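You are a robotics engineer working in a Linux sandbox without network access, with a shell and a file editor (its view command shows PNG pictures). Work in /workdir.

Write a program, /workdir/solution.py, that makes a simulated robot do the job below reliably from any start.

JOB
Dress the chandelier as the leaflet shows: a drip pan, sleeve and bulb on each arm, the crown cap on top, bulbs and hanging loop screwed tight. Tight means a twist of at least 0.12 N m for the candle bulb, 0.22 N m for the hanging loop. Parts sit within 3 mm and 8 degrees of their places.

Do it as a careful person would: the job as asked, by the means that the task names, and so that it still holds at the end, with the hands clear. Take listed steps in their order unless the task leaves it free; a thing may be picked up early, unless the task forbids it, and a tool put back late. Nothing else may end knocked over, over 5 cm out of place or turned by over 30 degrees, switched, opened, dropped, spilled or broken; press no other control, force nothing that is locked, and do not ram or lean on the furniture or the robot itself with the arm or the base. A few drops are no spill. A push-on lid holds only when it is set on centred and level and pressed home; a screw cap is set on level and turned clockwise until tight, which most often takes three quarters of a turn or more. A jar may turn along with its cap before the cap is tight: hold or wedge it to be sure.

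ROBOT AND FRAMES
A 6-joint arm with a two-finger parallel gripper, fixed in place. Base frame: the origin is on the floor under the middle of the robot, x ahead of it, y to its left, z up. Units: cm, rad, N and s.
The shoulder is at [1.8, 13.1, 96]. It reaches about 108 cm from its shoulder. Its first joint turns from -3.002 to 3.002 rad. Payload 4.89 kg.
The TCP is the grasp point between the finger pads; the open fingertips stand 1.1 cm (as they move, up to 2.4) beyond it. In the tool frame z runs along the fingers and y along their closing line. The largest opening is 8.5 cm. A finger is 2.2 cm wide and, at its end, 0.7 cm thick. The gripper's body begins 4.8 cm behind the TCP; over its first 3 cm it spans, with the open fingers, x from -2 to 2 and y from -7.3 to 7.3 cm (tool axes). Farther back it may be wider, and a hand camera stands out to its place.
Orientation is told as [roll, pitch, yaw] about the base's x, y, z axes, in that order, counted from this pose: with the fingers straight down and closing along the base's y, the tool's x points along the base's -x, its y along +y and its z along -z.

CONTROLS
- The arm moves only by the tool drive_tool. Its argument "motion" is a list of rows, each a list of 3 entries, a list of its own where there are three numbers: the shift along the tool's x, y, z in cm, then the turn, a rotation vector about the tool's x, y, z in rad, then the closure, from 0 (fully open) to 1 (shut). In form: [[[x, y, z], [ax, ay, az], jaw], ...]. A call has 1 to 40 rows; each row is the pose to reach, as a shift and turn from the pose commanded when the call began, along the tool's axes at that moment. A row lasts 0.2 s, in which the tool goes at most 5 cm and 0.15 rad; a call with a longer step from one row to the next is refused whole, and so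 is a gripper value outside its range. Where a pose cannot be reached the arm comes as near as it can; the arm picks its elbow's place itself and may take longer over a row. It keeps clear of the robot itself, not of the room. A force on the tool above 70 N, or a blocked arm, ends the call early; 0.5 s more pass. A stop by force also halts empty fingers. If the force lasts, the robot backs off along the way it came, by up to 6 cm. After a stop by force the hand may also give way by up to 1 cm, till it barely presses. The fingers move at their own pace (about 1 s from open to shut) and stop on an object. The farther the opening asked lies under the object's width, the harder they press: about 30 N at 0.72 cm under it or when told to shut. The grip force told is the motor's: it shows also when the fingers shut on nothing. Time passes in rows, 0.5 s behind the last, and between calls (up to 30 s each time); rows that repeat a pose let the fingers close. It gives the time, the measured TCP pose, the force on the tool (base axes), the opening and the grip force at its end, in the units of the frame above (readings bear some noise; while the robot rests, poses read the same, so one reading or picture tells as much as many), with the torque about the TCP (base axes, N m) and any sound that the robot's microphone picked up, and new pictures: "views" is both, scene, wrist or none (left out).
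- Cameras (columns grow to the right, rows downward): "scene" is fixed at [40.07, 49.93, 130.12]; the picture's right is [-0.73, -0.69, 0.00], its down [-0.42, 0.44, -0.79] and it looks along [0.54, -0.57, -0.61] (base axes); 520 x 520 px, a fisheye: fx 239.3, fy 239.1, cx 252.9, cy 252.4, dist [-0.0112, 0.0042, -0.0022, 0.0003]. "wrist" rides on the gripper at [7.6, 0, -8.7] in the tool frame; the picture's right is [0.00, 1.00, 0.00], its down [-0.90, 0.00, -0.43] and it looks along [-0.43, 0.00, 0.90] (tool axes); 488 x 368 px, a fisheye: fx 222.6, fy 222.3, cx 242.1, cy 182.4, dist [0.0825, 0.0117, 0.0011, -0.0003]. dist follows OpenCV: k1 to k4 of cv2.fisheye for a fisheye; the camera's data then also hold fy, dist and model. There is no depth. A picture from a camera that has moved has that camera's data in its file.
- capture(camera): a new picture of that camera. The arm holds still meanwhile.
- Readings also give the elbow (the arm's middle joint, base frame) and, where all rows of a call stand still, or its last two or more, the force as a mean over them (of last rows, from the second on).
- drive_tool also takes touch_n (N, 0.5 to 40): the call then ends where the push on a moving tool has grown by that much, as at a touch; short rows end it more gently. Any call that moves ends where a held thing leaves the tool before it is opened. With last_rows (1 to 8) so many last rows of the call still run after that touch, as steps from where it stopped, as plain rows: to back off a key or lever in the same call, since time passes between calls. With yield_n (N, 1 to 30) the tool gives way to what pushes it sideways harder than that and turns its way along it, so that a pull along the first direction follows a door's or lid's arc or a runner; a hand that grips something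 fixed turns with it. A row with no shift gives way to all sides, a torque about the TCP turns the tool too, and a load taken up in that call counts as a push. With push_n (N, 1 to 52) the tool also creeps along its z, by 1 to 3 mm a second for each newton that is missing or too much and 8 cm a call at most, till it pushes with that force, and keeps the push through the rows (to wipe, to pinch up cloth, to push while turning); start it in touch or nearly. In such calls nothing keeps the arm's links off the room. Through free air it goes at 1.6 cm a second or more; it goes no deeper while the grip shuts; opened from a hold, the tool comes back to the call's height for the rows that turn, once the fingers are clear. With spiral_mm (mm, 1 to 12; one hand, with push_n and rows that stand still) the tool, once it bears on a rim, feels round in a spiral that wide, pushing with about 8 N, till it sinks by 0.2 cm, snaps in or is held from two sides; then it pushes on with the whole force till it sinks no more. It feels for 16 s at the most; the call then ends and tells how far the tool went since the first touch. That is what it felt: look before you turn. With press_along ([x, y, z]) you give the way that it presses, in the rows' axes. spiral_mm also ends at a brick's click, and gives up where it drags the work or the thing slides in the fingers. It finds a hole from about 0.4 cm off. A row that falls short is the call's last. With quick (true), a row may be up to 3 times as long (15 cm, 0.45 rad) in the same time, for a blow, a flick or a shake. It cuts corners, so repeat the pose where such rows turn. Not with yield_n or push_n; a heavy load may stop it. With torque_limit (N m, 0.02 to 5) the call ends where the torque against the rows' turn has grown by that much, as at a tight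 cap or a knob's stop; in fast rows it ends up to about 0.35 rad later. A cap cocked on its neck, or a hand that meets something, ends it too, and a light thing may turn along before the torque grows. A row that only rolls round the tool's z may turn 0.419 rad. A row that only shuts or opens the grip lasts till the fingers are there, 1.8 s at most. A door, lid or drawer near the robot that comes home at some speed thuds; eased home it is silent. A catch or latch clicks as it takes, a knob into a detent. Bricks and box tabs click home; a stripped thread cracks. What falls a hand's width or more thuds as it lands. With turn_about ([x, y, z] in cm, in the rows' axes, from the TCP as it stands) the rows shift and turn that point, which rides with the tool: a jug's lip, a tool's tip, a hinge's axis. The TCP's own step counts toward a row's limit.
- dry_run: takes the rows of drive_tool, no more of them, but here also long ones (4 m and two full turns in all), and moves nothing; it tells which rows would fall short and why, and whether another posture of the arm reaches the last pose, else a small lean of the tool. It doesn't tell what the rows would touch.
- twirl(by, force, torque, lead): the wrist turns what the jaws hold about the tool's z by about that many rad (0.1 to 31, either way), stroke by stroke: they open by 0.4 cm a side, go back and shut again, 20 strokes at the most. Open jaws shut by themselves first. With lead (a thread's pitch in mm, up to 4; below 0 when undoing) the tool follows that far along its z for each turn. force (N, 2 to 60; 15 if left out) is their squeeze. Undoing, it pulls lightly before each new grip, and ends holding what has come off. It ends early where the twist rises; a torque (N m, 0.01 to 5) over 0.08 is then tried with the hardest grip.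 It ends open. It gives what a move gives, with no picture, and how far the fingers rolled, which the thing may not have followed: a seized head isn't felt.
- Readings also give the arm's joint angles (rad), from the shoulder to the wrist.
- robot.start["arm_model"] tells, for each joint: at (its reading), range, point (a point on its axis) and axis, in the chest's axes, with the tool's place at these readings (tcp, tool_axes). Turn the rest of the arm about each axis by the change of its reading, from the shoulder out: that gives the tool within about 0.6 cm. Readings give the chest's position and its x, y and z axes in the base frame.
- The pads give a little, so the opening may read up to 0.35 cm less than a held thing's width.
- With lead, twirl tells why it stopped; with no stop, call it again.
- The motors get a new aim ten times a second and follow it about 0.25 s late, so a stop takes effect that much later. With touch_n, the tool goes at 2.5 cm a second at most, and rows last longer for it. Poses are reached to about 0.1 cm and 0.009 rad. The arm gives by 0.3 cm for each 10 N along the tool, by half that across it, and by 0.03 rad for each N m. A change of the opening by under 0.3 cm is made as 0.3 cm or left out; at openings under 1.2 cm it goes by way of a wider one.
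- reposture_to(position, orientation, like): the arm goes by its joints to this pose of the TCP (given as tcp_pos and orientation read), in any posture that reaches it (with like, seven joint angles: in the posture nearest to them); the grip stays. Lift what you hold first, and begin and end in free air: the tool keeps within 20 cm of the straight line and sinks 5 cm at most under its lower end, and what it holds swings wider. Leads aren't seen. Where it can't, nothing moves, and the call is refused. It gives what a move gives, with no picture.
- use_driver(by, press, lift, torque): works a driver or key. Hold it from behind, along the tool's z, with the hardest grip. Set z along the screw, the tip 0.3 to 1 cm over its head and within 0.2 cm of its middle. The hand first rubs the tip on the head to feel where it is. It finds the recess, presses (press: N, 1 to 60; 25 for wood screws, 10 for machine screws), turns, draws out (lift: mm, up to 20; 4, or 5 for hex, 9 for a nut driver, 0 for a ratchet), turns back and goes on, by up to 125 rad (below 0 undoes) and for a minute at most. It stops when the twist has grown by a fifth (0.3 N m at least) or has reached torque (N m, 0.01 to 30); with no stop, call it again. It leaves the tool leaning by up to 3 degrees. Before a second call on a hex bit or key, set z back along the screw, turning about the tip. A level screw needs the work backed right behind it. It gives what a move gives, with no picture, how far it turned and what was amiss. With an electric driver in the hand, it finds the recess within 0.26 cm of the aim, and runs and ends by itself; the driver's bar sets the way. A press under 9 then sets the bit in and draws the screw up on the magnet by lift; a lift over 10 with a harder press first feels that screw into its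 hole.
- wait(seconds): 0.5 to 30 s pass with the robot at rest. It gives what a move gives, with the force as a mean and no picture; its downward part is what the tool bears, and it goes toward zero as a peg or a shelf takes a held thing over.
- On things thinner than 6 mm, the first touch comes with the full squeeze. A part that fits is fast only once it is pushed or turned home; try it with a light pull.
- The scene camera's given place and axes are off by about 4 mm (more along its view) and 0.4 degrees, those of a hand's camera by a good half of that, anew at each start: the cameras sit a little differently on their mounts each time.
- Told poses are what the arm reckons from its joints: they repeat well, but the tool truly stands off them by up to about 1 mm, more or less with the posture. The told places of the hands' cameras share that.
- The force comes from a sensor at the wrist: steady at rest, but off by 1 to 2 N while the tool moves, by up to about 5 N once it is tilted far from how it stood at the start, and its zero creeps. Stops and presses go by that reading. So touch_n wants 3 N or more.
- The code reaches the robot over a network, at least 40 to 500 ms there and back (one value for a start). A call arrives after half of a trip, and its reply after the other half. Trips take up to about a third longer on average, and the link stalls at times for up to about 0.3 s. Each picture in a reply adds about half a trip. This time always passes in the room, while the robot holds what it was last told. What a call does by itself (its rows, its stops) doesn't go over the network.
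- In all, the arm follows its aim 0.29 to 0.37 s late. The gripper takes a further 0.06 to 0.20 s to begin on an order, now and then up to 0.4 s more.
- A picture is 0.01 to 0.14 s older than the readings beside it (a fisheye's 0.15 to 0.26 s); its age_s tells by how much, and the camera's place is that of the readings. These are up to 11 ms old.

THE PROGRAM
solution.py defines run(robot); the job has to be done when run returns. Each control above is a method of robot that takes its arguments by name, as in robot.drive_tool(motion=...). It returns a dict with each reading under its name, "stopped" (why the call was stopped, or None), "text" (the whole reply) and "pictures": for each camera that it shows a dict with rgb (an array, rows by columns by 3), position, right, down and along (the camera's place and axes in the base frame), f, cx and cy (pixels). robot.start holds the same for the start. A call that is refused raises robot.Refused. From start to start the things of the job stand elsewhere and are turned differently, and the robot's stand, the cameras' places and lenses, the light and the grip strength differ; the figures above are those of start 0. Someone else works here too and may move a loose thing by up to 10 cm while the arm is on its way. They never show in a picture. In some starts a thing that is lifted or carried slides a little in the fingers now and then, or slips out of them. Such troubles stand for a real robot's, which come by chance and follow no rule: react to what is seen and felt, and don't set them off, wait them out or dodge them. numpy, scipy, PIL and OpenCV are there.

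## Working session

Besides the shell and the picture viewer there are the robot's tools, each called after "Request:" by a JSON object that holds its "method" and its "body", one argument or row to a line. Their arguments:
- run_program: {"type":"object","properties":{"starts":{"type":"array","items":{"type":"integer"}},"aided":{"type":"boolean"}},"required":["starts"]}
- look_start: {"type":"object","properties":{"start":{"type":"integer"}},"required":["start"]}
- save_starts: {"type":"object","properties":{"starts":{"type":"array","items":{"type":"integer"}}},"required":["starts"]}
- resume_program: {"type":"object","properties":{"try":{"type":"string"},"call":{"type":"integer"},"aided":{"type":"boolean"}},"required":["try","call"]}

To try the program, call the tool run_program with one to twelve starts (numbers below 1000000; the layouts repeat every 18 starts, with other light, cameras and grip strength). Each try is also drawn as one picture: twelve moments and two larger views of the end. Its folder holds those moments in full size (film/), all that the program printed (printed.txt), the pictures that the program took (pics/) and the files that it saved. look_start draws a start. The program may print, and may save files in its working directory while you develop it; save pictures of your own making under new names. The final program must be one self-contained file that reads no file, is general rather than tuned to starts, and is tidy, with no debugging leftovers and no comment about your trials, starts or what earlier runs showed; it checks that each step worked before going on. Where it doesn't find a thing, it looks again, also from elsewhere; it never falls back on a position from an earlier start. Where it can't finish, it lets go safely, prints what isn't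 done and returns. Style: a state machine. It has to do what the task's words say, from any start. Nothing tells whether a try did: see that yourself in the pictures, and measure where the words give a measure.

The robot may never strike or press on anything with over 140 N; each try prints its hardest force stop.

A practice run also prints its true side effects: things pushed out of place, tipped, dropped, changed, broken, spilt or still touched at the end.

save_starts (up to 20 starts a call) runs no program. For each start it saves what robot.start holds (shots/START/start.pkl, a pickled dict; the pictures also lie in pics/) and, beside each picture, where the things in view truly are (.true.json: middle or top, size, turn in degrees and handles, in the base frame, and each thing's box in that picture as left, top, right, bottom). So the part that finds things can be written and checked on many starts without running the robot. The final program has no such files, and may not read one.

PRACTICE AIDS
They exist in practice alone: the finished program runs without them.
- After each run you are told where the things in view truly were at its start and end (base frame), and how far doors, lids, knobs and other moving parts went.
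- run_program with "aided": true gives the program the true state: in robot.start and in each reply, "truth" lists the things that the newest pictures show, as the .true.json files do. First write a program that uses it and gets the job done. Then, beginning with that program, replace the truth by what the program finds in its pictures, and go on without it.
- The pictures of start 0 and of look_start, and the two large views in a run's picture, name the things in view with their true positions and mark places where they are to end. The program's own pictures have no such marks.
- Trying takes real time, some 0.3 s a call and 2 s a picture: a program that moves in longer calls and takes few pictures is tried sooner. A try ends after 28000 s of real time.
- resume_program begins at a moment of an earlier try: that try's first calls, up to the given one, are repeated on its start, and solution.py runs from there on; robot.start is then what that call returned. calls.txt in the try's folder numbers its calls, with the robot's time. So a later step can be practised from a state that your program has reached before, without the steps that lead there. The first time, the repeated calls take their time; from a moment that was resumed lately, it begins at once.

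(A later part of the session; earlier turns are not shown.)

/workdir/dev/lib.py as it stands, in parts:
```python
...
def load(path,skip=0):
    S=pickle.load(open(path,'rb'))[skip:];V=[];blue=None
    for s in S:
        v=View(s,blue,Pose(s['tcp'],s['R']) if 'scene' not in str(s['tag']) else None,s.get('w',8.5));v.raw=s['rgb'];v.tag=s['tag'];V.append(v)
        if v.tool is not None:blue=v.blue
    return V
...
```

View /workdir/runs/047_start143/film.png

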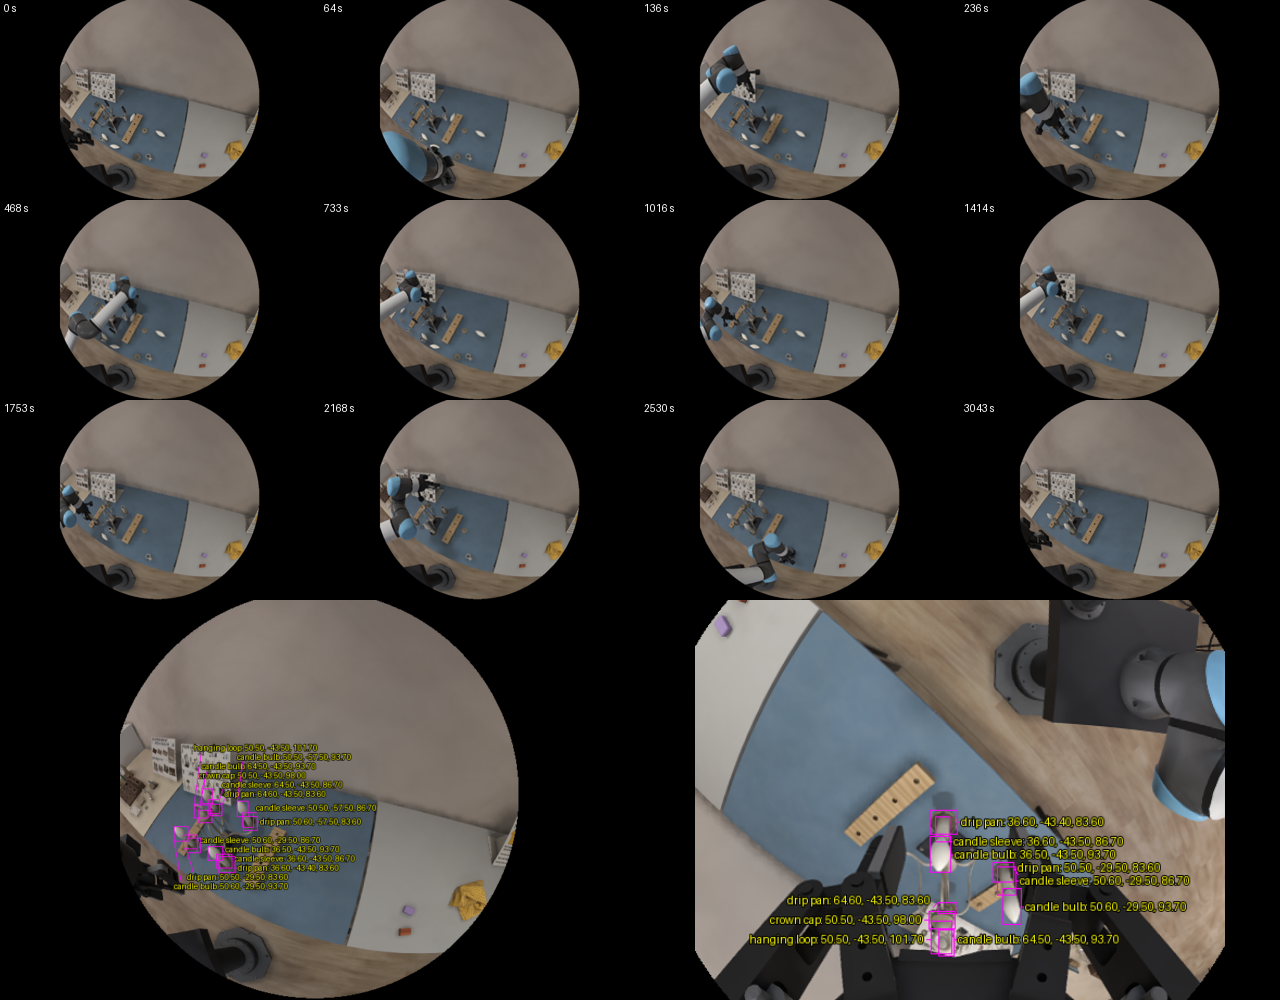

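```bash
cd /workdir/dev; ls ../runs/047_start143 ../runs/047_start143/film | head -40; ls ../runs/047_start143/pics | wc -l; cat slips.py; for s in 134 135 136 137 138 142 143 144 145 146; do echo == $s; cat ../runs/047_start$s/printed.txt | cut -c1-200| head; done; head -5 ../runs/047_start143/calls.txt | cut -c1-300
```

```text
../runs/047_start143:
calls.txt
film
film.png
pics
printed.txt
solution.py

../runs/047_start143/film:
00_0s.png
01_64s.png
02_136s.png
03_236s.png
04_468s.png
05_733s.png
06_1016s.png
07_1414s.png
08_1753s.png
09_2168s.png
10_2530s.png
11_3043s.png
280
import glob,re,sys
for f in sorted(glob.glob('/workdir/runs/*/log.txt')):
    if f.split('/')[-2][:3]<sys.argv[1]:continue
    st=''
    for l in open(f):
        if l.startswith('=='):st=' '.join(l.split()[1:2]+l.split()[6:8])
        if l.startswith('   #') and 'held thing left' in l:print(f.split('/')[-2],st,re.search(r'\[[^]]*\]',l).group(0))
        if 'SOUND' in l or 'slipped' in l or 'LEANT' in l:print(f.split('/')[-2],st,l.strip()[:100])
== 134
== 135
== 136
== 137
== 138
== 142
approach: the candle bulb is no longer where it was
== 143
approach: the fingers touched something on the way to the candle bulb
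approach: the fingers touched something on the way to the candle bulb
grip: the fingers missed the candle bulb
== 144
== 145
grip: the drip pan is no longer where it was
== 146
1 5.5 s drive_tool
2 5.8 s capture
3 9.6 s drive_tool
4 9.9 s capture
5 13.6 s drive_tool
```

```bash
cd /workdir/dev; cat sheet.py; python3 - <<'P'
import json,glob,os
calls=[l.split() for l in open('../runs/047_start143/calls.txt')]
caps=[c for c in calls if c[3]=='capture']
fs=sorted(glob.glob('../runs/047_start143/pics/*wrist.json'))
print(len(caps),len(fs))
for i,f in enumerate(fs):
    d=json.load(open(f));print(os.path.basename(f)[:3],caps[i-1][:2] if i else '',[round(x,1) for x in d['position']],[round(x,2) for x in d['along']])
P
```

```text
import cv2, numpy as np, sys
def sheet(items,out='/tmp/a.png',cols=4):
    ims=[]
    for run,n in items:
        im=cv2.imread(f'/workdir/runs/{run}/pics/{n:03d}_wrist.png')
        cv2.putText(im,f'{run[9:]}:{n}',(180,360),0,0.8,(0,255,255),2)
        ims.append(im)
    while len(ims)%cols: ims.append(np.zeros_like(ims[0]))
    cv2.imwrite(out,np.vstack([np.hstack(ims[i:i+cols]) for i in range(0,len(ims),cols)]))
if __name__=='__main__':sheet(eval(sys.argv[1]),*sys.argv[2:3])
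138 139
000  [10.2, -40.7, 127.2] [0.43, -0.0, -0.9]
003 ['2', '5.8'] [24.0, -40.5, 118.5] [0.14, -0.31, -0.94]
005 ['4', '9.9'] [37.7, -30.8, 118.5] [0.24, -0.23, -0.94]
008 ['6', '13.9'] [47.0, -16.6, 118.5] [0.31, -0.12, -0.94]
010 ['8', '18.0'] [50.3, -0.0, 118.4] [0.34, -0.0, -0.94]
013 ['10', '27.5'] [73.7, 0.0, 118.2] [0.38, 0.0, -0.92]
015 ['12', '30.7'] [71.7, 16.4, 118.1] [0.37, 0.09, -0.92]
018 ['14', '35.4'] [71.7, -16.5, 118.0] [0.37, -0.09, -0.92]
020 ['16', '38.8'] [65.9, -31.9, 118.1] [0.34, -0.18, -0.92]
023 ['18', '42.0'] [56.3, -45.4, 118.1] [0.29, -0.26, -0.92]
025 ['20', '45.2'] [43.9, -56.3, 118.1] [0.22, -0.32, -0.92]
028 ['22', '48.5'] [29.1, -63.7, 118.2] [0.13, -0.36, -0.92]
030 ['24', '51.7'] [13.1, -67.6, 118.2] [0.04, -0.38, -0.92]
033 ['26', '55.0'] [-3.6, -67.2, 118.2] [-0.05, -0.38, -0.92]
037 ['29', '65.7'] [7.6, -44.5, 118.4] [0.01, -0.34, -0.94]
042 ['32', '82.3'] [67.5, -52.6, 118.6] [-0.31, 0.15, -0.94]
045 ['34', '88.3'] [64.5, -30.3, 118.9] [-0.25, -0.23, -0.94]
048 ['36', '96.4'] [32.2, -51.4, 118.8] [0.31, 0.14, -0.94]
051 ['38', '103.0'] [51.1, -63.2, 118.9] [-0.02, 0.34, -0.94]
060 ['44', '156.4'] [55.7, -71.0, 92.0] [-0.3, 0.32, -0.9]
071 ['52', '195.7'] [43.9, -56.2, 118.0] [0.21, -0.32, -0.92]
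073 ['54', '198.9'] [56.4, -45.5, 118.2] [0.28, -0.26, -0.92]
076 ['56', '202.2'] [65.8, -31.9, 118.2] [0.34, -0.18, -0.93]
078 ['58', '205.5'] [71.8, -16.5, 118.1] [0.38, -0.09, -0.92]
080 ['60', '208.8'] [73.8, -0.0, 118.1] [0.39, 0.0, -0.92]
082 ['62', '212.0'] [71.7, 16.4, 118.2] [0.37, 0.09, -0.92]
086 ['65', '224.1'] [50.3, -0.1, 118.3] [0.34, 0.0, -0.94]
088 ['67', '228.1'] [47.1, -16.6, 118.5] [0.31, -0.13, -0.94]
090 ['69', '232.2'] [37.8, -30.9, 118.4] [0.25, -0.23, -0.94]
093 ['71', '236.2'] [24.0, -40.5, 118.5] [0.13, -0.31, -0.94]
095 ['73', '240.2'] [7.5, -44.3, 118.5] [0.01, -0.34, -0.94]
099 ['76', '251.0'] [13.1, -67.5, 118.0] [0.04, -0.39, -0.92]
101 ['78', '254.3'] [29.1, -63.8, 118.1] [0.13, -0.36, -0.92]
103 ['80', '259.0'] [-3.6, -67.3, 118.1] [-0.05, -0.38, -0.92]
108 ['84', '304.8'] [55.4, -70.8, 91.8] [-0.3, 0.31, -0.9]
118 ['92', '343.1'] [43.8, -56.5, 118.0] [0.22, -0.31, -0.92]
120 ['94', '346.3'] [29.1, -63.7, 118.1] [0.13, -0.36, -0.92]
122 ['96', '349.6'] [13.1, -67.5, 118.1] [0.04, -0.38, -0.92]
124 ['98', '352.8'] [-3.5, -67.3, 118.2] [-0.06, -0.38, -0.92]
128 ['101', '363.4'] [7.5, -44.3, 118.4] [0.02, -0.34, -0.94]
130 ['103', '367.5'] [23.9, -40.5, 118.4] [0.13, -0.31, -0.94]
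132 ['105', '371.5'] [37.7, -30.7, 118.5] [0.25, -0.24, -0.94]
134 ['107', '375.6'] [47.0, -16.7, 118.5] [0.31, -0.12, -0.94]
136 ['109', '379.8'] [50.2, -0.1, 118.3] [0.34, 0.0, -0.94]
139 ['111', '389.2'] [73.7, -0.0, 118.1] [0.39, -0.0, -0.92]
141 ['113', '392.4'] [71.8, -16.4, 118.2] [0.37, -0.09, -0.92]
143 ['115', '395.7'] [65.8, -31.9, 118.1] [0.34, -0.18, -0.92]
145 ['117', '399.0'] [56.3, -45.4, 118.1] [0.29, -0.25, -0.92]
147 ['119', '406.7'] [71.7, 16.4, 117.9] [0.37, 0.09, -0.92]
153 ['124', '456.6'] [60.6, -71.1, 86.6] [-0.79, 0.36, -0.49]
157 ['127', '472.7'] [60.4, -71.5, 81.0] [-0.78, 0.37, -0.49]
166 ['135', '499.3'] [44.0, -56.3, 118.1] [0.21, -0.32, -0.92]
168 ['137', '502.6'] [56.3, -45.4, 118.1] [0.29, -0.26, -0.92]
170 ['139', '505.8'] [65.9, -31.9, 118.1] [0.34, -0.18, -0.92]
172 ['141', '509.0'] [71.7, -16.5, 118.2] [0.38, -0.09, -0.92]
174 ['143', '512.3'] [73.8, -0.1, 118.1] [0.39, 0.0, -0.92]
176 ['145', '515.5'] [71.7, 16.3, 118.1] [0.38, 0.1, -0.92]
180 ['148', '527.4'] [50.3, -0.1, 118.6] [0.34, -0.0, -0.94]
182 ['150', '531.4'] [47.0, -16.6, 118.5] [0.31, -0.12, -0.94]
184 ['152', '535.5'] [37.8, -30.9, 118.5] [0.24, -0.23, -0.94]
186 ['154', '539.5'] [24.0, -40.5, 118.4] [0.14, -0.31, -0.94]
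188 ['156', '543.6'] [7.3, -44.2, 118.4] [0.02, -0.34, -0.94]
192 ['159', '554.5'] [13.0, -67.5, 118.1] [0.04, -0.39, -0.92]
194 ['161', '557.7'] [-3.6, -67.2, 118.1] [-0.05, -0.38, -0.92]
196 ['163', '562.4'] [29.2, -63.9, 118.0] [0.13, -0.36, -0.92]
201 ['167', '608.1'] [51.8, -73.7, 85.2] [-0.29, 0.81, -0.51]
204 ['170', '623.5'] [50.7, -71.7, 79.9] [-0.31, 0.84, -0.45]
218 ['182', '680.4'] [68.7, 7.1, 86.1] [0.58, -0.68, -0.45]
223 ['186', '695.7'] [73.4, -23.5, 90.5] [0.4, -0.15, -0.9]
225 ['188', '700.5'] [73.4, -23.6, 84.9] [0.41, -0.14, -0.9]
229 ['192', '711.9'] [60.5, -42.3, 103.5] [0.41, -0.15, -0.9]
236 ['199', '730.6'] [57.1, -41.1, 99.9] [0.41, -0.14, -0.9]
241 ['203', '742.2'] [61.0, -28.5, 95.0] [-0.15, -0.4, -0.9]
243 ['205', '749.2'] [61.0, -28.6, 84.9] [-0.15, -0.41, -0.9]
248 ['210', '763.0'] [51.8, -25.8, 103.4] [-0.15, -0.4, -0.9]
256 ['217', '781.9'] [53.0, -22.6, 99.8] [-0.15, -0.4, -0.9]
262 ['223', '801.0'] [6.5, -55.0, 90.4] [0.41, 0.15, -0.9]
264 ['225', '805.9'] [6.5, -54.9, 84.9] [0.41, 0.15, -0.9]
271 ['231', '822.6'] [32.5, -45.2, 103.5] [0.4, 0.15, -0.9]
278 ['238', '840.8'] [29.2, -46.1, 99.9] [0.4, 0.14, -0.91]
284 ['243', '859.0'] [62.6, -18.2, 90.4] [0.42, -0.08, -0.9]
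286 ['245', '863.9'] [62.7, -18.1, 85.0] [0.43, -0.07, -0.9]
291 ['250', '882.1'] [46.4, -57.8, 103.5] [0.43, 0.0, -0.9]
298 ['257', '901.4'] [42.8, -57.6, 101.9] [0.43, 0.0, -0.9]
304 ['262', '919.8'] [55.6, -8.6, 93.5] [0.54, 0.2, -0.82]
306 ['264', '924.4'] [56.6, -8.3, 88.6] [0.54, 0.2, -0.82]
312 ['270', '946.6'] [69.9, -42.7, 106.9] [-0.58, -0.1, -0.81]
320 ['277', '965.7'] [74.2, -41.9, 102.7] [-0.58, -0.1, -0.81]
324 ['281', '979.4'] [58.5, -16.7, 93.6] [-0.58, 0.0, -0.82]
326 ['283', '984.1'] [57.6, -16.8, 88.5] [-0.58, 0.0, -0.81]
331 ['288', '998.6'] [44.9, -28.6, 107.0] [0.57, -0.11, -0.81]
339 ['295', '1021.5'] [40.8, -27.8, 102.7] [0.57, -0.11, -0.81]
344 ['300', '1045.2'] [40.5, -54.9, 95.6] [0.53, -0.15, -0.83]
346 ['302', '1050.1'] [44.0, -53.6, 92.0] [0.53, -0.2, -0.83]
352 ['307', '1070.5'] [28.3, -45.1, 110.5] [0.56, 0.1, -0.82]
359 ['314', '1089.3'] [27.6, -45.2, 103.8] [0.55, 0.1, -0.83]
364 ['319', '1106.5'] [43.5, -36.3, 93.5] [-0.44, 0.38, -0.81]
366 ['321', '1111.2'] [42.8, -35.7, 88.5] [-0.45, 0.37, -0.81]
373 ['327', '1132.6'] [46.6, -53.5, 106.8] [0.37, -0.45, -0.82]
380 ['334', '1150.5'] [43.9, -49.9, 104.6] [0.37, -0.45, -0.81]
385 ['339', '1167.1'] [26.6, -40.3, 94.2] [0.12, 0.23, -0.97]
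387 ['341', '1172.2'] [27.4, -38.3, 88.4] [0.12, 0.22, -0.97]
396 ['349', '1203.2'] [62.8, -52.5, 98.5] [0.17, 0.95, -0.26]
402 ['355', '1216.3'] [61.5, -58.3, 99.6] [0.17, 0.95, -0.24]
408 ['361', '1242.1'] [57.9, -47.9, 104.6] [0.36, 0.24, -0.9]
410 ['363', '1247.7'] [68.4, -50.1, 104.6] [-0.24, 0.36, -0.9]
463 ['413', '1464.0'] [61.6, -50.7, 109.8] [0.15, 0.4, -0.9]
467 ['417', '1477.4'] [24.8, -75.6, 93.9] [-0.22, -0.12, -0.97]
469 ['419', '1482.7'] [23.3, -76.5, 88.4] [-0.22, -0.12, -0.97]
477 ['426', '1518.8'] [50.1, -20.5, 98.6] [0.0, -0.97, -0.25]
483 ['432', '1532.1'] [50.5, -13.2, 98.3] [0.0, -0.97, -0.24]
490 ['439', '1559.4'] [43.9, -33.6, 104.5] [0.37, 0.23, -0.9]
492 ['441', '1565.0'] [54.3, -36.1, 104.5] [-0.23, 0.37, -0.9]
544 ['490', '1785.8'] [47.8, -36.8, 109.9] [0.15, 0.41, -0.9]
550 ['496', '1805.6'] [40.6, -30.4, 93.4] [-0.09, -0.04, -1.0]
552 ['498', '1810.9'] [42.3, -29.3, 87.7] [-0.08, -0.05, -1.0]
558 ['504', '1834.8'] [29.0, -47.9, 94.3] [0.86, 0.5, 0.09]
565 ['510', '1848.1'] [22.0, -51.8, 92.7] [0.86, 0.5, 0.1]
573 ['518', '1875.4'] [28.9, -45.1, 104.5] [0.42, 0.08, -0.9]
575 ['520', '1881.1'] [37.6, -51.2, 104.5] [-0.08, 0.42, -0.9]
637 ['580', '2108.3'] [37.8, -51.1, 109.9] [-0.08, 0.42, -0.9]
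643 ['586', '2136.3'] [81.1, -7.4, 94.0] [-0.14, 0.21, -0.97]
645 ['588', '2141.4'] [79.8, -5.6, 88.5] [-0.14, 0.21, -0.97]
653 ['595', '2172.2'] [44.2, -50.6, 98.2] [0.62, -0.74, -0.25]
659 ['601', '2186.4'] [42.1, -47.9, 102.1] [0.62, -0.74, -0.25]
667 ['609', '2215.0'] [43.1, -60.0, 104.6] [0.41, 0.13, -0.9]
669 ['611', '2220.7'] [52.5, -64.9, 104.6] [-0.13, 0.41, -0.9]
732 ['672', '2449.6'] [52.5, -64.9, 109.9] [-0.12, 0.41, -0.9]
738 ['678', '2466.2'] [28.8, -59.5, 90.6] [0.15, -0.41, -0.9]
740 ['680', '2471.1'] [28.8, -59.6, 85.1] [0.15, -0.4, -0.9]
746 ['686', '2490.9'] [51.2, -47.8, 113.5] [-0.08, 0.42, -0.9]
753 ['693', '2507.5'] [51.7, -51.1, 113.2] [-0.08, 0.42, -0.9]
757 ['697', '2522.3'] [7.6, -61.1, 94.3] [0.04, 0.01, -1.0]
759 ['699', '2528.0'] [5.0, -62.0, 87.9] [0.04, 0.02, -1.0]
767 ['706', '2551.9'] [42.9, -41.0, 97.6] [0.91, -0.33, 0.26]
774 ['713', '2582.7'] [36.1, -37.0, 94.8] [0.88, -0.4, 0.27]
782 ['721', '2620.0'] [43.4, -46.7, 113.6] [0.39, 0.17, -0.9]
784 ['723', '2625.7'] [53.3, -50.6, 113.6] [-0.17, 0.39, -0.9]
880 ['816', '3026.8'] [54.5, -37.3, 112.8] [-0.24, -0.36, -0.9]
```

```bash
cd /workdir/dev; python3 sheet.py "[('047_start143',n) for n in (42,60,71,108,118,153,157,166,201,204,218,643)]"; sed -n 40,54p ../runs/047_start143/calls.txt; sed -n 80,92p ../runs/047_start143/calls.txt; sed -n 120,135p ../runs/047_start143/calls.txt;  sed -n 164,186p ../runs/047_start143/calls.txt
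```

```text
40 144.1 s drive_tool
41 152.6 s drive_tool
42 154.0 s drive_tool
43 156.1 s drive_tool
44 156.4 s capture
45 168.8 s drive_tool
46 172.4 s drive_tool
47 181.2 s drive_tool
48 184.4 s drive_tool
49 191.3 s drive_tool
50 192.9 s drive_tool
51 195.3 s drive_tool
52 195.7 s capture
53 198.6 s drive_tool
54 198.9 s capture
80 259.0 s capture
81 291.7 s drive_tool
82 300.5 s drive_tool
83 304.5 s drive_tool
84 304.8 s capture
85 316.9 s drive_tool
86 320.4 s drive_tool
87 329.2 s drive_tool
88 332.0 s drive_tool
89 338.8 s drive_tool
90 340.4 s drive_tool
91 342.8 s drive_tool
92 343.1 s capture
120 436.9 s drive_tool
121 445.7 s drive_tool
122 454.5 s drive_tool
123 456.3 s drive_tool
124 456.6 s capture
125 467.8 s drive_tool
126 472.4 s drive_tool
127 472.7 s capture
128 475.0 s drive_tool
129 476.8 s drive_tool
130 479.0 s drive_tool
131 482.9 s drive_tool
132 491.6 s drive_tool
133 496.4 s drive_tool
134 499.0 s drive_tool
135 499.3 s capture
164 594.5 s drive_tool
165 603.3 s drive_tool
166 607.8 s drive_tool
167 608.1 s capture
168 620.1 s drive_tool
169 623.1 s drive_tool
170 623.5 s capture
171 626.1 s drive_tool
172 630.2 s drive_tool
173 633.7 s drive_tool
174 642.5 s drive_tool
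175 651.2 s drive_tool
176 659.4 s drive_tool
177 665.8 s drive_tool
178 669.5 s drive_tool
179 673.2 s drive_tool
180 675.2 s drive_tool
181 680.0 s drive_tool
182 680.4 s capture
183 689.5 s drive_tool
184 693.3 s drive_tool
185 695.4 s drive_tool
186 695.7 s capture
```

View /tmp/a.png

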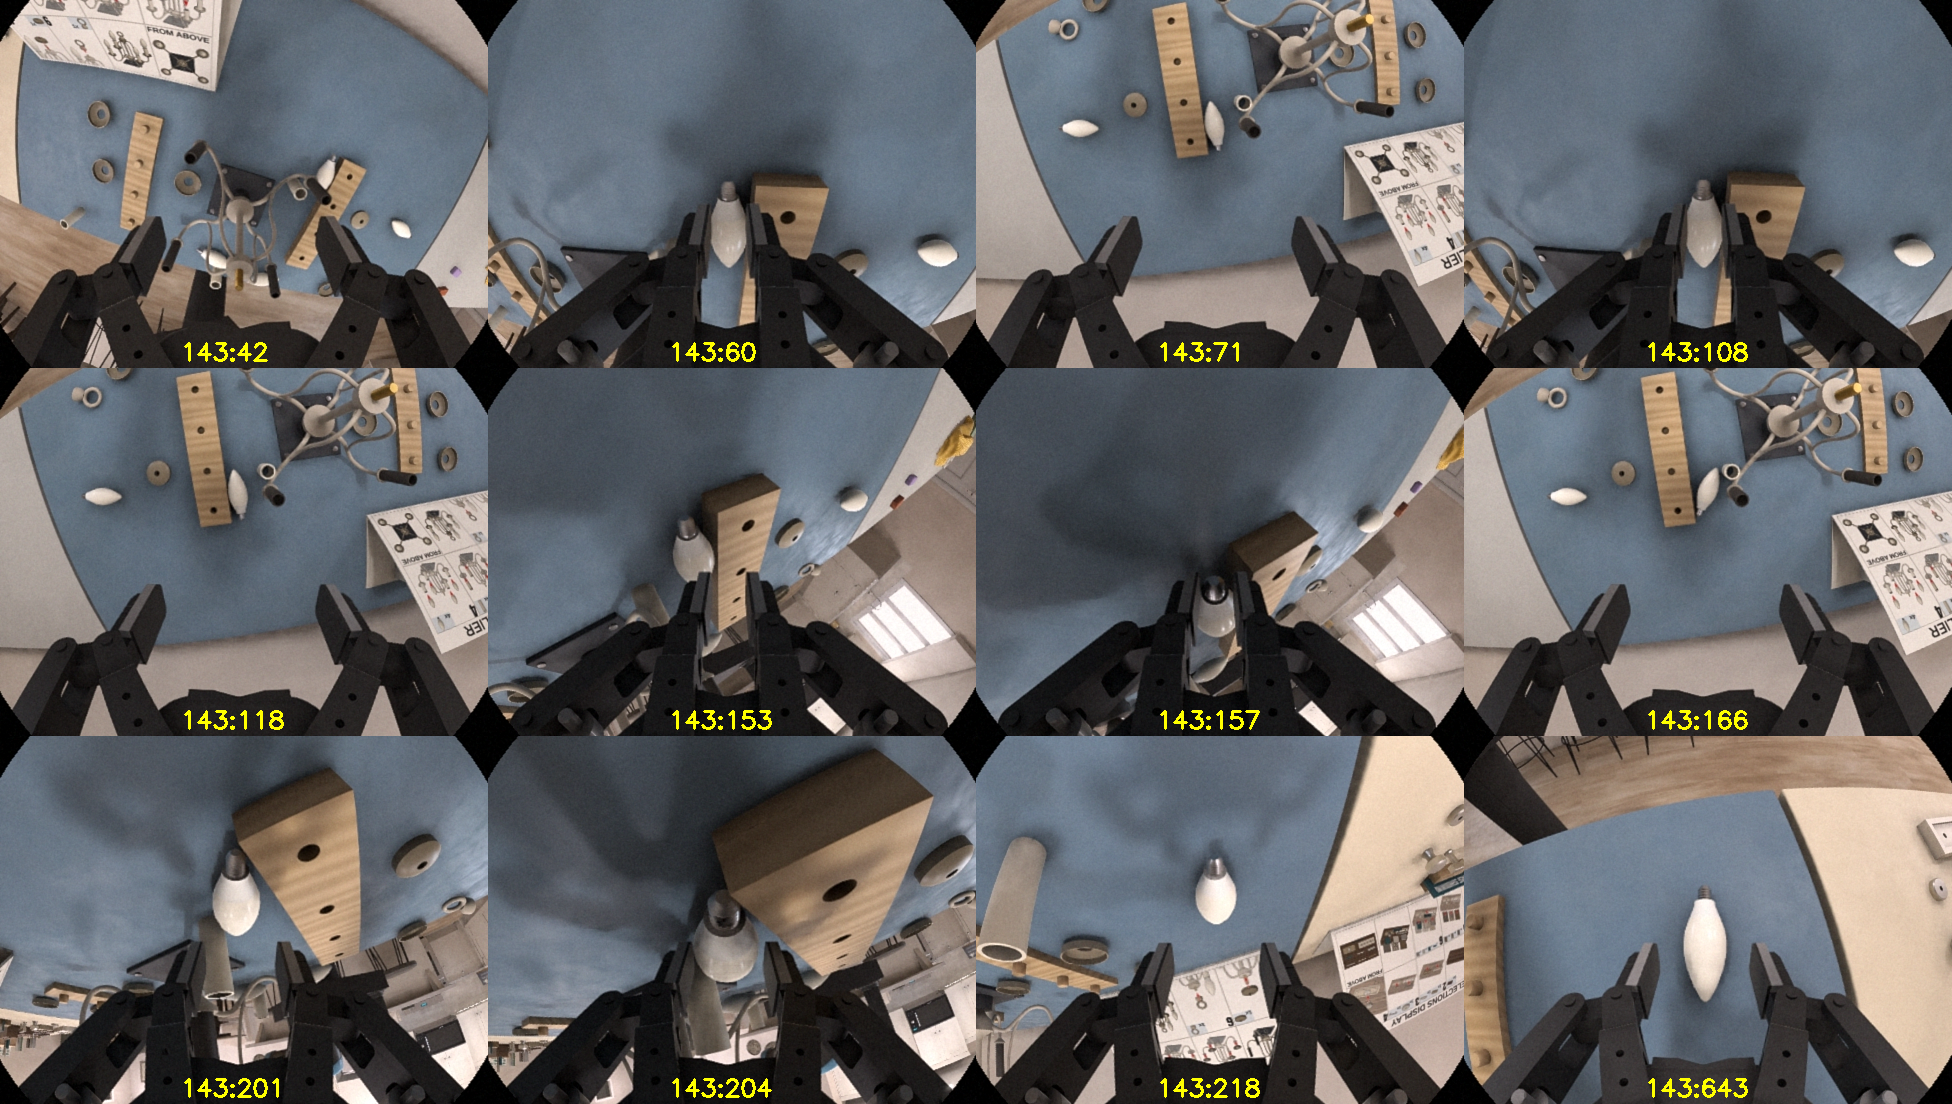

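Request:
{"method": "run_program", "body": {
  "starts": [147,148,149,150,151,157,158,159,176,194],
  "aided": false
}}

```text
start 147: the program ran to its end; ended at 2438 s after 679 calls; force stops 0; side effects: none; picture: runs/048_start147/film.png
truly, at the start (base frame, cm): drip pan middle [71.4, 65.3, 74.8], turned 129.0 degrees; candle sleeve middle [57.0, 38.5, 75.1], turned 131.0 degrees; drip pan middle [82.0, 53.6, 74.8], turned -129.0 degrees; candle sleeve middle [51.7, 42.0, 77.5], turned 160.0 degrees; drip pan middle [61.0, 58.5, 74.8], turned -149.0 degrees; candle sleeve middle [55.0, 68.0, 77.5], turned 79.0 degrees; drip pan middle [60.9, -16.8, 74.8], turned 18.0 degrees; candle sleeve middle [81.6, 43.5, 78.7], turned 172.0 degrees; crown cap middle [68.8, 16.2, 74.7], turned -115.0 degrees; candle bulb middle [80.2, 23.0, 75.7], turned -53.0 degrees; candle bulb middle [89.4, 21.2, 75.7], turned -177.0 degrees; candle bulb middle [60.9, -6.0, 75.7], turned 50.0 degrees; candle bulb middle [55.3, 10.1, 75.7], turned -26.0 degrees; hanging loop middle [90.7, 6.1, 75.0], turned 157.0 degrees
truly, at the end (base frame, cm): drip pan middle [81.4, 15.1, 83.6], turned 124.0 degrees; candle sleeve middle [81.4, 34.9, 86.7], turned 143.0 degrees; drip pan middle [61.6, 34.9, 83.6], turned -130.0 degrees; candle sleeve middle [61.6, 15.2, 86.7], turned 3.0 degrees; drip pan middle [61.6, 15.2, 83.6], turned -148.0 degrees; candle sleeve middle [61.6, 35.0, 86.7], turned -109.0 degrees; drip pan middle [81.4, 34.9, 83.6], turned 20.0 degrees; candle sleeve middle [81.4, 15.1, 86.7], turned -18.0 degrees; crown cap middle [71.5, 25.1, 98.0], turned 55.0 degrees; candle bulb middle [61.6, 34.9, 93.7], turned 111.0 degrees; candle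 bulb middle [81.4, 15.1, 93.7], turned -156.0 degrees; candle bulb middle [81.4, 34.9, 93.7], turned -64.0 degrees; candle bulb middle [61.6, 15.1, 93.7], turned 135.0 degrees; hanging loop middle [71.5, 25.0, 101.7], turned 97.0 degrees

start 148: the program ran to its end; ended at 2492 s after 748 calls; force stops 0; side effects: none; picture: runs/048_start148/film.png
truly, at the start (base frame, cm): drip pan middle [90.7, -14.5, 74.8], turned -131.0 degrees; candle sleeve middle [69.9, -37.8, 77.5], turned -82.0 degrees; drip pan middle [87.0, 5.7, 74.8], turned 175.0 degrees; candle sleeve middle [78.2, -6.1, 77.5], turned 166.0 degrees; drip pan middle [50.5, -25.5, 74.8], turned 61.0 degrees; candle sleeve middle [63.6, -1.9, 77.5], turned -62.0 degrees; drip pan middle [24.9, -60.5, 74.8], turned -14.0 degrees; candle sleeve middle [65.9, -21.1, 77.5], turned 122.0 degrees; crown cap middle [60.3, -61.6, 74.7], turned -130.0 degrees; candle bulb middle [36.5, -27.4, 75.7], turned 73.0 degrees; candle bulb middle [39.7, -58.6, 75.7], turned -112.0 degrees; candle bulb middle [45.5, -18.2, 75.7], turned -121.0 degrees; candle bulb middle [42.3, -36.7, 75.7], turned -13.0 degrees; hanging loop middle [54.5, -42.5, 75.0], turned -138.0 degrees
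truly, at the end (base frame, cm): drip pan middle [61.2, -18.9, 83.6], turned -110.0 degrees; candle sleeve middle [61.2, -18.8, 86.7], turned 92.0 degrees; drip pan middle [61.2, -46.9, 83.6], turned 169.0 degrees; candle sleeve middle [75.2, -32.8, 86.7], turned 6.0 degrees; drip pan middle [47.1, -32.9, 83.6], turned 60.0 degrees; candle sleeve middle [61.2, -46.8, 86.7], turned 109.0 degrees; drip pan middle [75.1, -32.9, 83.6], turned -14.0 degrees; candle sleeve middle [47.1, -32.9, 86.7], turned -66.0 degrees; crown cap middle [61.1, -32.8, 98.0], turned 36.0 degrees; candle bulb middle [61.2, -18.9, 93.7], turned 125.0 degrees; candle bulb middle [75.2, -32.9, 93.7], turned -103.0 degrees; candle bulb middle [47.2, -32.9, 93.7], turned -96.0 degrees; candle bulb middle [61.2, -46.9, 93.7], turned -81.0 degrees; hanging loop middle [61.2, -32.9, 101.7], turned 67.0 degrees

start 149: the program ran to its end; ended at 8719 s after 2925 calls; force stops 0; side effects: ch bulb2 on the floor; picture: runs/048_start149/film.png
truly, at the start (base frame, cm): drip pan middle [34.1, 14.7, 74.8], turned 159.0 degrees; candle sleeve middle [70.5, 14.4, 77.5], turned -76.0 degrees; drip pan middle [45.6, 28.1, 74.8], turned -52.0 degrees; candle sleeve middle [73.6, 6.8, 75.1], turned -59.0 degrees; drip pan middle [48.6, -3.0, 74.8], turned 100.0 degrees; candle sleeve middle [60.1, -12.6, 77.5], turned -51.0 degrees; drip pan middle [61.2, -21.4, 74.8], turned 49.0 degrees; candle sleeve middle [63.7, 6.9, 77.5], turned 139.0 degrees; crown cap middle [82.3, 5.0, 74.7], turned 45.0 degrees; candle bulb middle [77.3, -8.7, 75.7], turned 111.0 degrees; candle bulb middle [96.9, -24.3, 75.7], turned -38.0 degrees; candle bulb middle [95.0, -36.3, 75.7], turned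 154.0 degrees; candle bulb middle [61.2, 3.7, 75.7], turned 101.0 degrees; hanging loop middle [81.5, -28.6, 75.0], turned -15.0 degrees; peg board middle [50.6, 11.7, 75.3], turned -45.0 degrees
truly, at the end (base frame, cm): drip pan middle [68.3, -16.5, 83.6], turned 66.0 degrees; candle sleeve middle [54.3, -2.5, 86.7], turned 127.0 degrees; drip pan middle [82.3, -2.5, 83.6], turned -45.0 degrees; candle sleeve middle [82.2, -2.5, 86.7], turned 57.0 degrees; drip pan middle [54.2, -2.5, 83.6], turned 98.0 degrees; candle sleeve middle [68.2, 11.5, 86.7], turned 119.0 degrees; drip pan middle [68.2, 11.5, 83.6], turned 81.0 degrees; candle sleeve middle [68.2, -16.5, 86.7], turned 130.0 degrees; crown cap middle [86.9, 16.0, 74.7], turned -95.0 degrees; candle bulb middle [68.2, 11.5, 93.7], turned 66.0 degrees; candle bulb middle [82.2, -2.5, 93.7], turned -102.0 degrees; candle bulb middle [66.3, -16.7, 1.7], turned 113.0 degrees; candle bulb middle [54.2, -2.5, 93.7], turned 166.0 degrees; hanging loop middle [81.5, -28.6, 75.0], turned -15.0 degrees; peg board middle [50.6, 11.7, 75.3], turned -45.0 degrees
grip: stopped in row 13: the held thing left the tool; the commanded pose is now the measured one
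check: the candle bulb does not sit on its post
check: the candle bulb does not sit on its post
study: the candle bulb cannot be made out
choose: no candle bulb is within reach
choose: no candle bulb is within reach
choose: no candle bulb is within reach
choose: no candle bulb is within reach
choose: no candle bulb is within reach
choose: no candle bulb is within reach
choose: no candle bulb is within reach
choose: no candle bulb is within reach
choose: no candle bulb is within reach
choose: no candle bulb is within reach
choose: no candle bulb is within reach
choose: no candle bulb is within reach
choose: no candle bulb is within reach
choose: no candle bulb is within reach
choose: no candle bulb is within reach
choose: no candle bulb is within reach
choose: no candle bulb is within reach
choose: no candle bulb is within reach
choose: no candle bulb is within reach
choose: no candle bulb is within reach
Not done: a candle bulb is not on.
Not done: a crown cap is not on.
Not done: a hanging loop is not on.

start 150: the program ran to its end; ended at 2662 s after 735 calls; force stops 0; side effects: none; picture: runs/048_start150/film.png
truly, at the start (base frame, cm): drip pan middle [85.2, -21.0, 74.8], turned 108.0 degrees; candle sleeve middle [75.0, -37.1, 77.5], turned -13.0 degrees; drip pan middle [97.9, -24.0, 74.8], turned 130.0 degrees; candle sleeve middle [81.7, -29.4, 77.5], turned 49.0 degrees; drip pan middle [57.0, -39.6, 74.8], turned -92.0 degrees; candle sleeve middle [86.2, -32.5, 77.5], turned 37.0 degrees; drip pan middle [39.2, -70.4, 74.8], turned 20.0 degrees; candle sleeve middle [80.3, -8.9, 77.5], turned -105.0 degrees; crown cap middle [59.4, -58.4, 74.7], turned -132.0 degrees; candle bulb middle [34.9, -60.4, 75.7], turned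 -158.0 degrees; candle bulb middle [45.0, -75.9, 75.7], turned -167.0 degrees; candle bulb middle [44.2, -41.2, 75.7], turned 128.0 degrees; candle bulb middle [51.7, -83.1, 75.7], turned -122.0 degrees; hanging loop middle [69.6, -62.5, 75.0], turned -91.0 degrees
truly, at the end (base frame, cm): drip pan middle [64.7, -36.6, 83.6], turned 120.0 degrees; candle sleeve middle [64.7, -64.5, 86.7], turned -15.0 degrees; drip pan middle [64.7, -64.6, 83.6], turned 135.0 degrees; candle sleeve middle [78.8, -50.6, 86.7], turned -81.0 degrees; drip pan middle [78.7, -50.6, 83.6], turned -74.0 degrees; candle sleeve middle [50.7, -50.6, 86.7], turned -128.0 degrees; drip pan middle [50.7, -50.6, 83.6], turned 21.0 degrees; candle sleeve middle [64.6, -36.5, 86.7], turned 67.0 degrees; crown cap middle [64.7, -50.6, 98.0], turned 36.0 degrees; candle bulb middle [50.7, -50.6, 93.7], turned -102.0 degrees; candle bulb middle [64.7, -36.6, 93.7], turned 119.0 degrees; candle bulb middle [78.7, -50.6, 93.7], turned 121.0 degrees; candle bulb middle [64.7, -64.6, 93.7], turned 166.0 degrees; hanging loop middle [64.7, -50.6, 101.7], turned 73.0 degrees
carry: stopped in row 32: the held thing left the tool; the commanded pose is now the measured one

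start 151: the program ran to its end; ended at 2366 s after 697 calls; force stops 0; side effects: none; picture: runs/048_start151/film.png
truly, at the start (base frame, cm): drip pan middle [85.1, -2.3, 74.8], turned -46.0 degrees; candle sleeve middle [74.1, -11.2, 77.5], turned 57.0 degrees; drip pan middle [67.4, -25.8, 74.8], turned 57.0 degrees; candle sleeve middle [46.2, -34.3, 77.5], turned -63.0 degrees; drip pan middle [91.4, -25.4, 74.8], turned 118.0 degrees; candle sleeve middle [60.8, -54.5, 77.5], turned -146.0 degrees; drip pan middle [68.3, -72.5, 74.8], turned 129.0 degrees; candle sleeve middle [75.7, -56.2, 77.5], turned 65.0 degrees; crown cap middle [71.6, -60.1, 74.7], turned -45.0 degrees; candle bulb middle [32.5, -67.0, 75.7], turned 176.0 degrees; candle bulb middle [26.1, -63.0, 75.7], turned -168.0 degrees; candle bulb middle [75.0, -48.3, 75.7], turned 9.0 degrees; candle bulb middle [82.2, -49.8, 75.7], turned 12.0 degrees; hanging loop middle [45.9, -81.5, 75.0], turned -162.0 degrees
truly, at the end (base frame, cm): drip pan middle [64.7, -57.5, 83.6], turned -44.0 degrees; candle sleeve middle [50.6, -43.4, 86.7], turned -130.0 degrees; drip pan middle [64.6, -29.5, 83.6], turned -134.0 degrees; candle sleeve middle [64.8, -57.5, 86.7], turned 106.0 degrees; drip pan middle [50.7, -43.6, 83.6], turned 120.0 degrees; candle sleeve middle [64.7, -29.5, 86.7], turned 26.0 degrees; drip pan middle [78.7, -43.5, 83.6], turned -70.0 degrees; candle sleeve middle [78.6, -43.5, 86.7], turned -127.0 degrees; crown cap middle [64.7, -43.5, 98.0], turned 126.0 degrees; candle bulb middle [78.7, -43.5, 93.7], turned 142.0 degrees; candle bulb middle [64.7, -57.5, 93.7], turned 149.0 degrees; candle bulb middle [64.7, -29.5, 93.7], turned -52.0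 degrees; candle bulb middle [50.7, -43.5, 93.7], turned -26.0 degrees; hanging loop middle [64.7, -43.5, 101.7], turned 150.0 degrees

start 157: the program ran to its end; ended at 2375 s after 723 calls; force stops 0; side effects: none; picture: runs/048_start157/film.png
truly, at the start (base frame, cm): drip pan middle [61.4, 44.5, 74.8], turned 41.0 degrees; candle sleeve middle [64.9, 22.2, 77.5], turned -18.0 degrees; drip pan middle [82.8, 41.3, 74.8], turned 151.0 degrees; candle sleeve middle [81.9, 11.6, 77.5], turned -167.0 degrees; drip pan middle [75.1, 49.9, 74.8], turned 95.0 degrees; candle sleeve middle [58.6, 33.8, 77.5], turned 71.0 degrees; drip pan middle [80.6, -39.6, 74.8], turned 158.0 degrees; candle sleeve middle [66.7, 13.8, 77.5], turned -77.0 degrees; crown cap middle [79.8, -13.8, 74.7], turned 124.0 degrees; candle bulb middle [63.3, -11.4, 75.7], turned 120.0 degrees; candle bulb middle [69.3, -41.2, 75.7], turned -156.0 degrees; candle bulb middle [98.0, -35.9, 75.7], turned 128.0 degrees; candle bulb middle [64.7, 0.0, 75.7], turned 157.0 degrees; hanging loop middle [90.6, -5.6, 75.0], turned 50.0 degrees
truly, at the end (base frame, cm): drip pan middle [66.6, -9.8, 83.6], turned 97.0 degrees; candle sleeve middle [86.4, -9.9, 86.7], turned 150.0 degrees; drip pan middle [86.4, -9.9, 83.6], turned -167.0 degrees; candle sleeve middle [66.6, -9.9, 86.7], turned 4.0 degrees; drip pan middle [86.3, 9.9, 83.6], turned 124.0 degrees; candle sleeve middle [86.4, 9.8, 86.7], turned -88.0 degrees; drip pan middle [66.6, 9.8, 83.6], turned 158.0 degrees; candle sleeve middle [66.5, 9.9, 86.7], turned -73.0 degrees; crown cap middle [76.5, -0.1, 98.0], turned -64.0 degrees; candle bulb middle [86.4, -9.9, 93.7], turned -115.0 degrees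; candle bulb middle [66.6, -9.9, 93.7], turned -84.0 degrees; candle bulb middle [86.4, 9.9, 93.7], turned 74.0 degrees; candle bulb middle [66.6, 9.9, 93.7], turned 146.0 degrees; hanging loop middle [76.5, 0.0, 101.7], turned 76.0 degrees
approach: the candle bulb is no longer where it was

start 158: the program ran to its end; ended at 3013 s after 853 calls; force stops 0; side effects: none; picture: runs/048_start158/film.png
truly, at the start (base frame, cm): drip pan middle [76.5, 14.5, 74.8], turned -111.0 degrees; candle sleeve middle [78.1, 2.9, 78.7], turned -136.0 degrees; drip pan middle [90.6, 20.6, 74.8], turned 123.0 degrees; candle sleeve middle [96.0, -6.0, 77.5], turned -53.0 degrees; drip pan middle [85.0, -5.9, 74.8], turned 176.0 degrees; candle sleeve middle [92.4, -19.1, 78.3], turned -27.0 degrees; drip pan middle [68.4, -57.4, 74.8], turned -167.0 degrees; candle sleeve middle [83.0, -12.1, 77.5], turned 7.0 degrees; crown cap middle [70.0, -31.1, 74.7], turned -44.0 degrees; candle bulb middle [84.2, -36.1, 75.7], turned 79.0 degrees; candle bulb middle [94.2, -34.6, 75.7], turned -43.0 degrees; candle bulb middle [76.5, -26.1, 75.7], turned 138.0 degrees; candle bulb middle [77.7, -15.7, 75.7], turned 130.0 degrees; hanging loop middle [85.9, -54.8, 75.0], turned 78.0 degrees
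truly, at the end (base frame, cm): drip pan middle [76.5, -10.1, 83.6], turned -106.0 degrees; candle sleeve middle [96.3, -29.9, 86.7], turned -138.0 degrees; drip pan middle [76.6, -29.9, 83.6], turned 123.0 degrees; candle sleeve middle [76.6, -29.9, 86.7], turned 120.0 degrees; drip pan middle [96.4, -30.0, 83.6], turned -63.0 degrees; candle sleeve middle [96.4, -10.0, 86.7], turned -102.0 degrees; drip pan middle [96.3, -10.1, 83.6], turned -156.0 degrees; candle sleeve middle [76.5, -10.1, 86.7], turned -173.0 degrees; crown cap middle [86.5, -20.0, 98.0], turned -45.0 degrees; candle bulb middle [96.4, -10.1, 93.7], turned 70.0 degrees; candle bulb middle [96.4, -29.9, 93.7], turned 83.0 degrees; candle bulb middle [76.6, -29.9, 93.7], turned -48.0 degrees; candle bulb middle [76.6, -10.1, 93.7], turned -80.0 degrees; hanging loop middle [86.5, -20.0, 101.7], turned 89.0 degrees
grip: the candle bulb is no longer where it was
grip: stopped in row 16: the held thing left the tool; the commanded pose is now the measured one

start 159: the program ran to its end; ended at 2728 s after 777 calls; force stops 0; side effects: none; picture: runs/048_start159/film.png
truly, at the start (base frame, cm): drip pan middle [39.2, 2.4, 74.8], turned -153.0 degrees; candle sleeve middle [42.1, -21.7, 77.5], turned -25.0 degrees; drip pan middle [52.1, -4.9, 74.8], turned -134.0 degrees; candle sleeve middle [60.6, -9.1, 77.5], turned 151.0 degrees; drip pan middle [40.3, -9.3, 74.8], turned 155.0 degrees; candle sleeve middle [49.9, -32.5, 77.5], turned -26.0 degrees; drip pan middle [59.6, -63.5, 74.8], turned 67.0 degrees; candle sleeve middle [61.0, -30.1, 78.7], turned 163.0 degrees; crown cap middle [50.4, -64.7, 74.7], turned 150.0 degrees; candle bulb middle [67.4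, -50.4, 75.7], turned -132.0 degrees; candle bulb middle [74.0, -50.2, 75.7], turned 148.0 degrees; candle bulb middle [43.7, -77.9, 75.7], turned -29.0 degrees; candle bulb middle [41.0, -57.7, 75.7], turned -87.0 degrees; hanging loop middle [48.2, -56.4, 75.0], turned -111.0 degrees
truly, at the end (base frame, cm): drip pan middle [46.7, -59.9, 83.6], turned -115.0 degrees; candle sleeve middle [46.6, -40.1, 86.7], turned 144.0 degrees; drip pan middle [46.7, -40.1, 83.6], turned -115.0 degrees; candle sleeve middle [66.3, -40.0, 86.7], turned -32.0 degrees; drip pan middle [66.4, -40.1, 83.6], turned 151.0 degrees; candle sleeve middle [46.7, -59.9, 86.7], turned 172.0 degrees; drip pan middle [66.5, -59.9, 83.6], turned 70.0 degrees; candle sleeve middle [66.4, -59.9, 86.7], turned 2.0 degrees; crown cap middle [56.6, -50.0, 98.0], turned -35.0 degrees; candle bulb middle [66.4, -40.1, 93.7], turned -127.0 degrees; candle bulb middle [46.6, -40.1, 93.7], turned 103.0 degrees; candle bulb middle [66.4, -59.9, 93.7], turned 151.0 degrees; candle bulb middle [46.6, -59.9, 93.7], turned 98.0 degrees; hanging loop middle [56.5, -50.0, 101.7], turned 44.0 degrees
grip: stopped in row 10: the held thing left the tool; the commanded pose is now the measured one

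start 176: the program ran to its end; ended at 3008 s after 894 calls; force stops 0; side effects: none; picture: runs/048_start176/film.png
truly, at the start (base frame, cm): drip pan middle [76.5, 14.6, 74.8], turned -111.0 degrees; candle sleeve middle [78.1, 3.0, 78.7], turned -136.0 degrees; drip pan middle [90.6, 20.7, 74.8], turned 123.0 degrees; candle sleeve middle [96.0, -6.0, 77.5], turned -53.0 degrees; drip pan middle [85.0, -5.9, 74.8], turned 176.0 degrees; candle sleeve middle [92.4, -19.0, 78.3], turned -27.0 degrees; drip pan middle [68.4, -57.4, 74.8], turned -167.0 degrees; candle sleeve middle [83.0, -12.1, 77.5], turned 7.0 degrees; crown cap middle [70.0, -31.1, 74.7], turned -44.0 degrees; candle bulb middle [84.2, -36.1, 75.7], turned 79.0 degrees; candle bulb middle [94.2, -34.5, 75.7], turned -43.0 degrees; candle bulb middle [76.5, -26.1, 75.7], turned 138.0 degrees; candle bulb middle [77.7, -15.6, 75.7], turned 130.0 degrees; hanging loop middle [85.9, -54.8, 75.0], turned 78.0 degrees
truly, at the end (base frame, cm): drip pan middle [76.5, -10.1, 83.6], turned -109.0 degrees; candle sleeve middle [96.5, -29.9, 86.7], turned -162.0 degrees; drip pan middle [76.6, -29.9, 83.6], turned 127.0 degrees; candle sleeve middle [76.6, -30.0, 86.7], turned 112.0 degrees; drip pan middle [96.4, -29.9, 83.6], turned -59.0 degrees; candle sleeve middle [76.6, -10.1, 86.7], turned 168.0 degrees; drip pan middle [96.4, -10.0, 83.6], turned -152.0 degrees; candle sleeve middle [96.5, -10.0, 86.7], turned 54.0 degrees; crown cap middle [86.4, -20.0, 98.0], turned 155.0 degrees; candle bulb middle [76.6, -10.1, 93.7], turned 69.0 degrees; candle bulb middle [96.4, -29.9, 93.7], turned 85.0 degrees; candle bulb middle [76.6, -29.9, 93.7], turned -6.0 degrees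; candle bulb middle [96.4, -10.1, 93.7], turned 120.0 degrees; hanging loop middle [86.5, -20.0, 101.7], turned 88.0 degrees

start 194: the program ran to its end; ended at 2942 s after 834 calls; force stops 0; side effects: none; picture: runs/048_start194/film.png
truly, at the start (base frame, cm): drip pan middle [76.5, 14.6, 74.8], turned -111.0 degrees; candle sleeve middle [78.1, 3.0, 78.7], turned -136.0 degrees; drip pan middle [90.6, 20.7, 74.8], turned 123.0 degrees; candle sleeve middle [96.0, -6.0, 77.5], turned -53.0 degrees; drip pan middle [85.0, -5.9, 74.8], turned 176.0 degrees; candle sleeve middle [92.4, -19.0, 78.3], turned -27.0 degrees; drip pan middle [68.4, -57.4, 74.8], turned -167.0 degrees; candle sleeve middle [83.0, -12.1, 77.5], turned 7.0 degrees; crown cap middle [70.0, -31.1, 74.7], turned -44.0 degrees; candle bulb middle [84.2, -36.1, 75.7], turned 79.0 degrees; candle bulb middle [94.2, -34.5, 75.7], turned -43.0 degrees; candle bulb middle [76.5, -26.1, 75.7], turned 138.0 degrees; candle bulb middle [77.7, -15.6, 75.7], turned 130.0 degrees; hanging loop middle [85.9, -54.8, 75.0], turned 78.0 degrees
truly, at the end (base frame, cm): drip pan middle [76.5, -10.1, 83.6], turned -114.0 degrees; candle sleeve middle [96.4, -29.8, 86.7], turned -4.0 degrees; drip pan middle [96.4, -10.0, 83.6], turned 137.0 degrees; candle sleeve middle [76.6, -29.9, 86.7], turned 120.0 degrees; drip pan middle [96.5, -29.9, 83.6], turned -175.0 degrees; candle sleeve middle [76.5, -10.0, 86.7], turned 133.0 degrees; drip pan middle [76.6, -29.8, 83.6], turned -164.0 degrees; crown cap middle [86.5, -20.0, 98.0], turned 156.0 degrees; candle bulb middle [76.6, -10.1, 93.7], turned 71.0 degrees; candle bulb middle [96.4, -29.9, 93.7], turned 84.0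 degrees; candle bulb middle [96.4, -10.1, 93.7], turned 118.0 degrees; candle bulb middle [76.6, -29.9, 93.7], turned -104.0 degrees; hanging loop middle [86.5, -20.0, 101.7], turned 104.0 degrees
```

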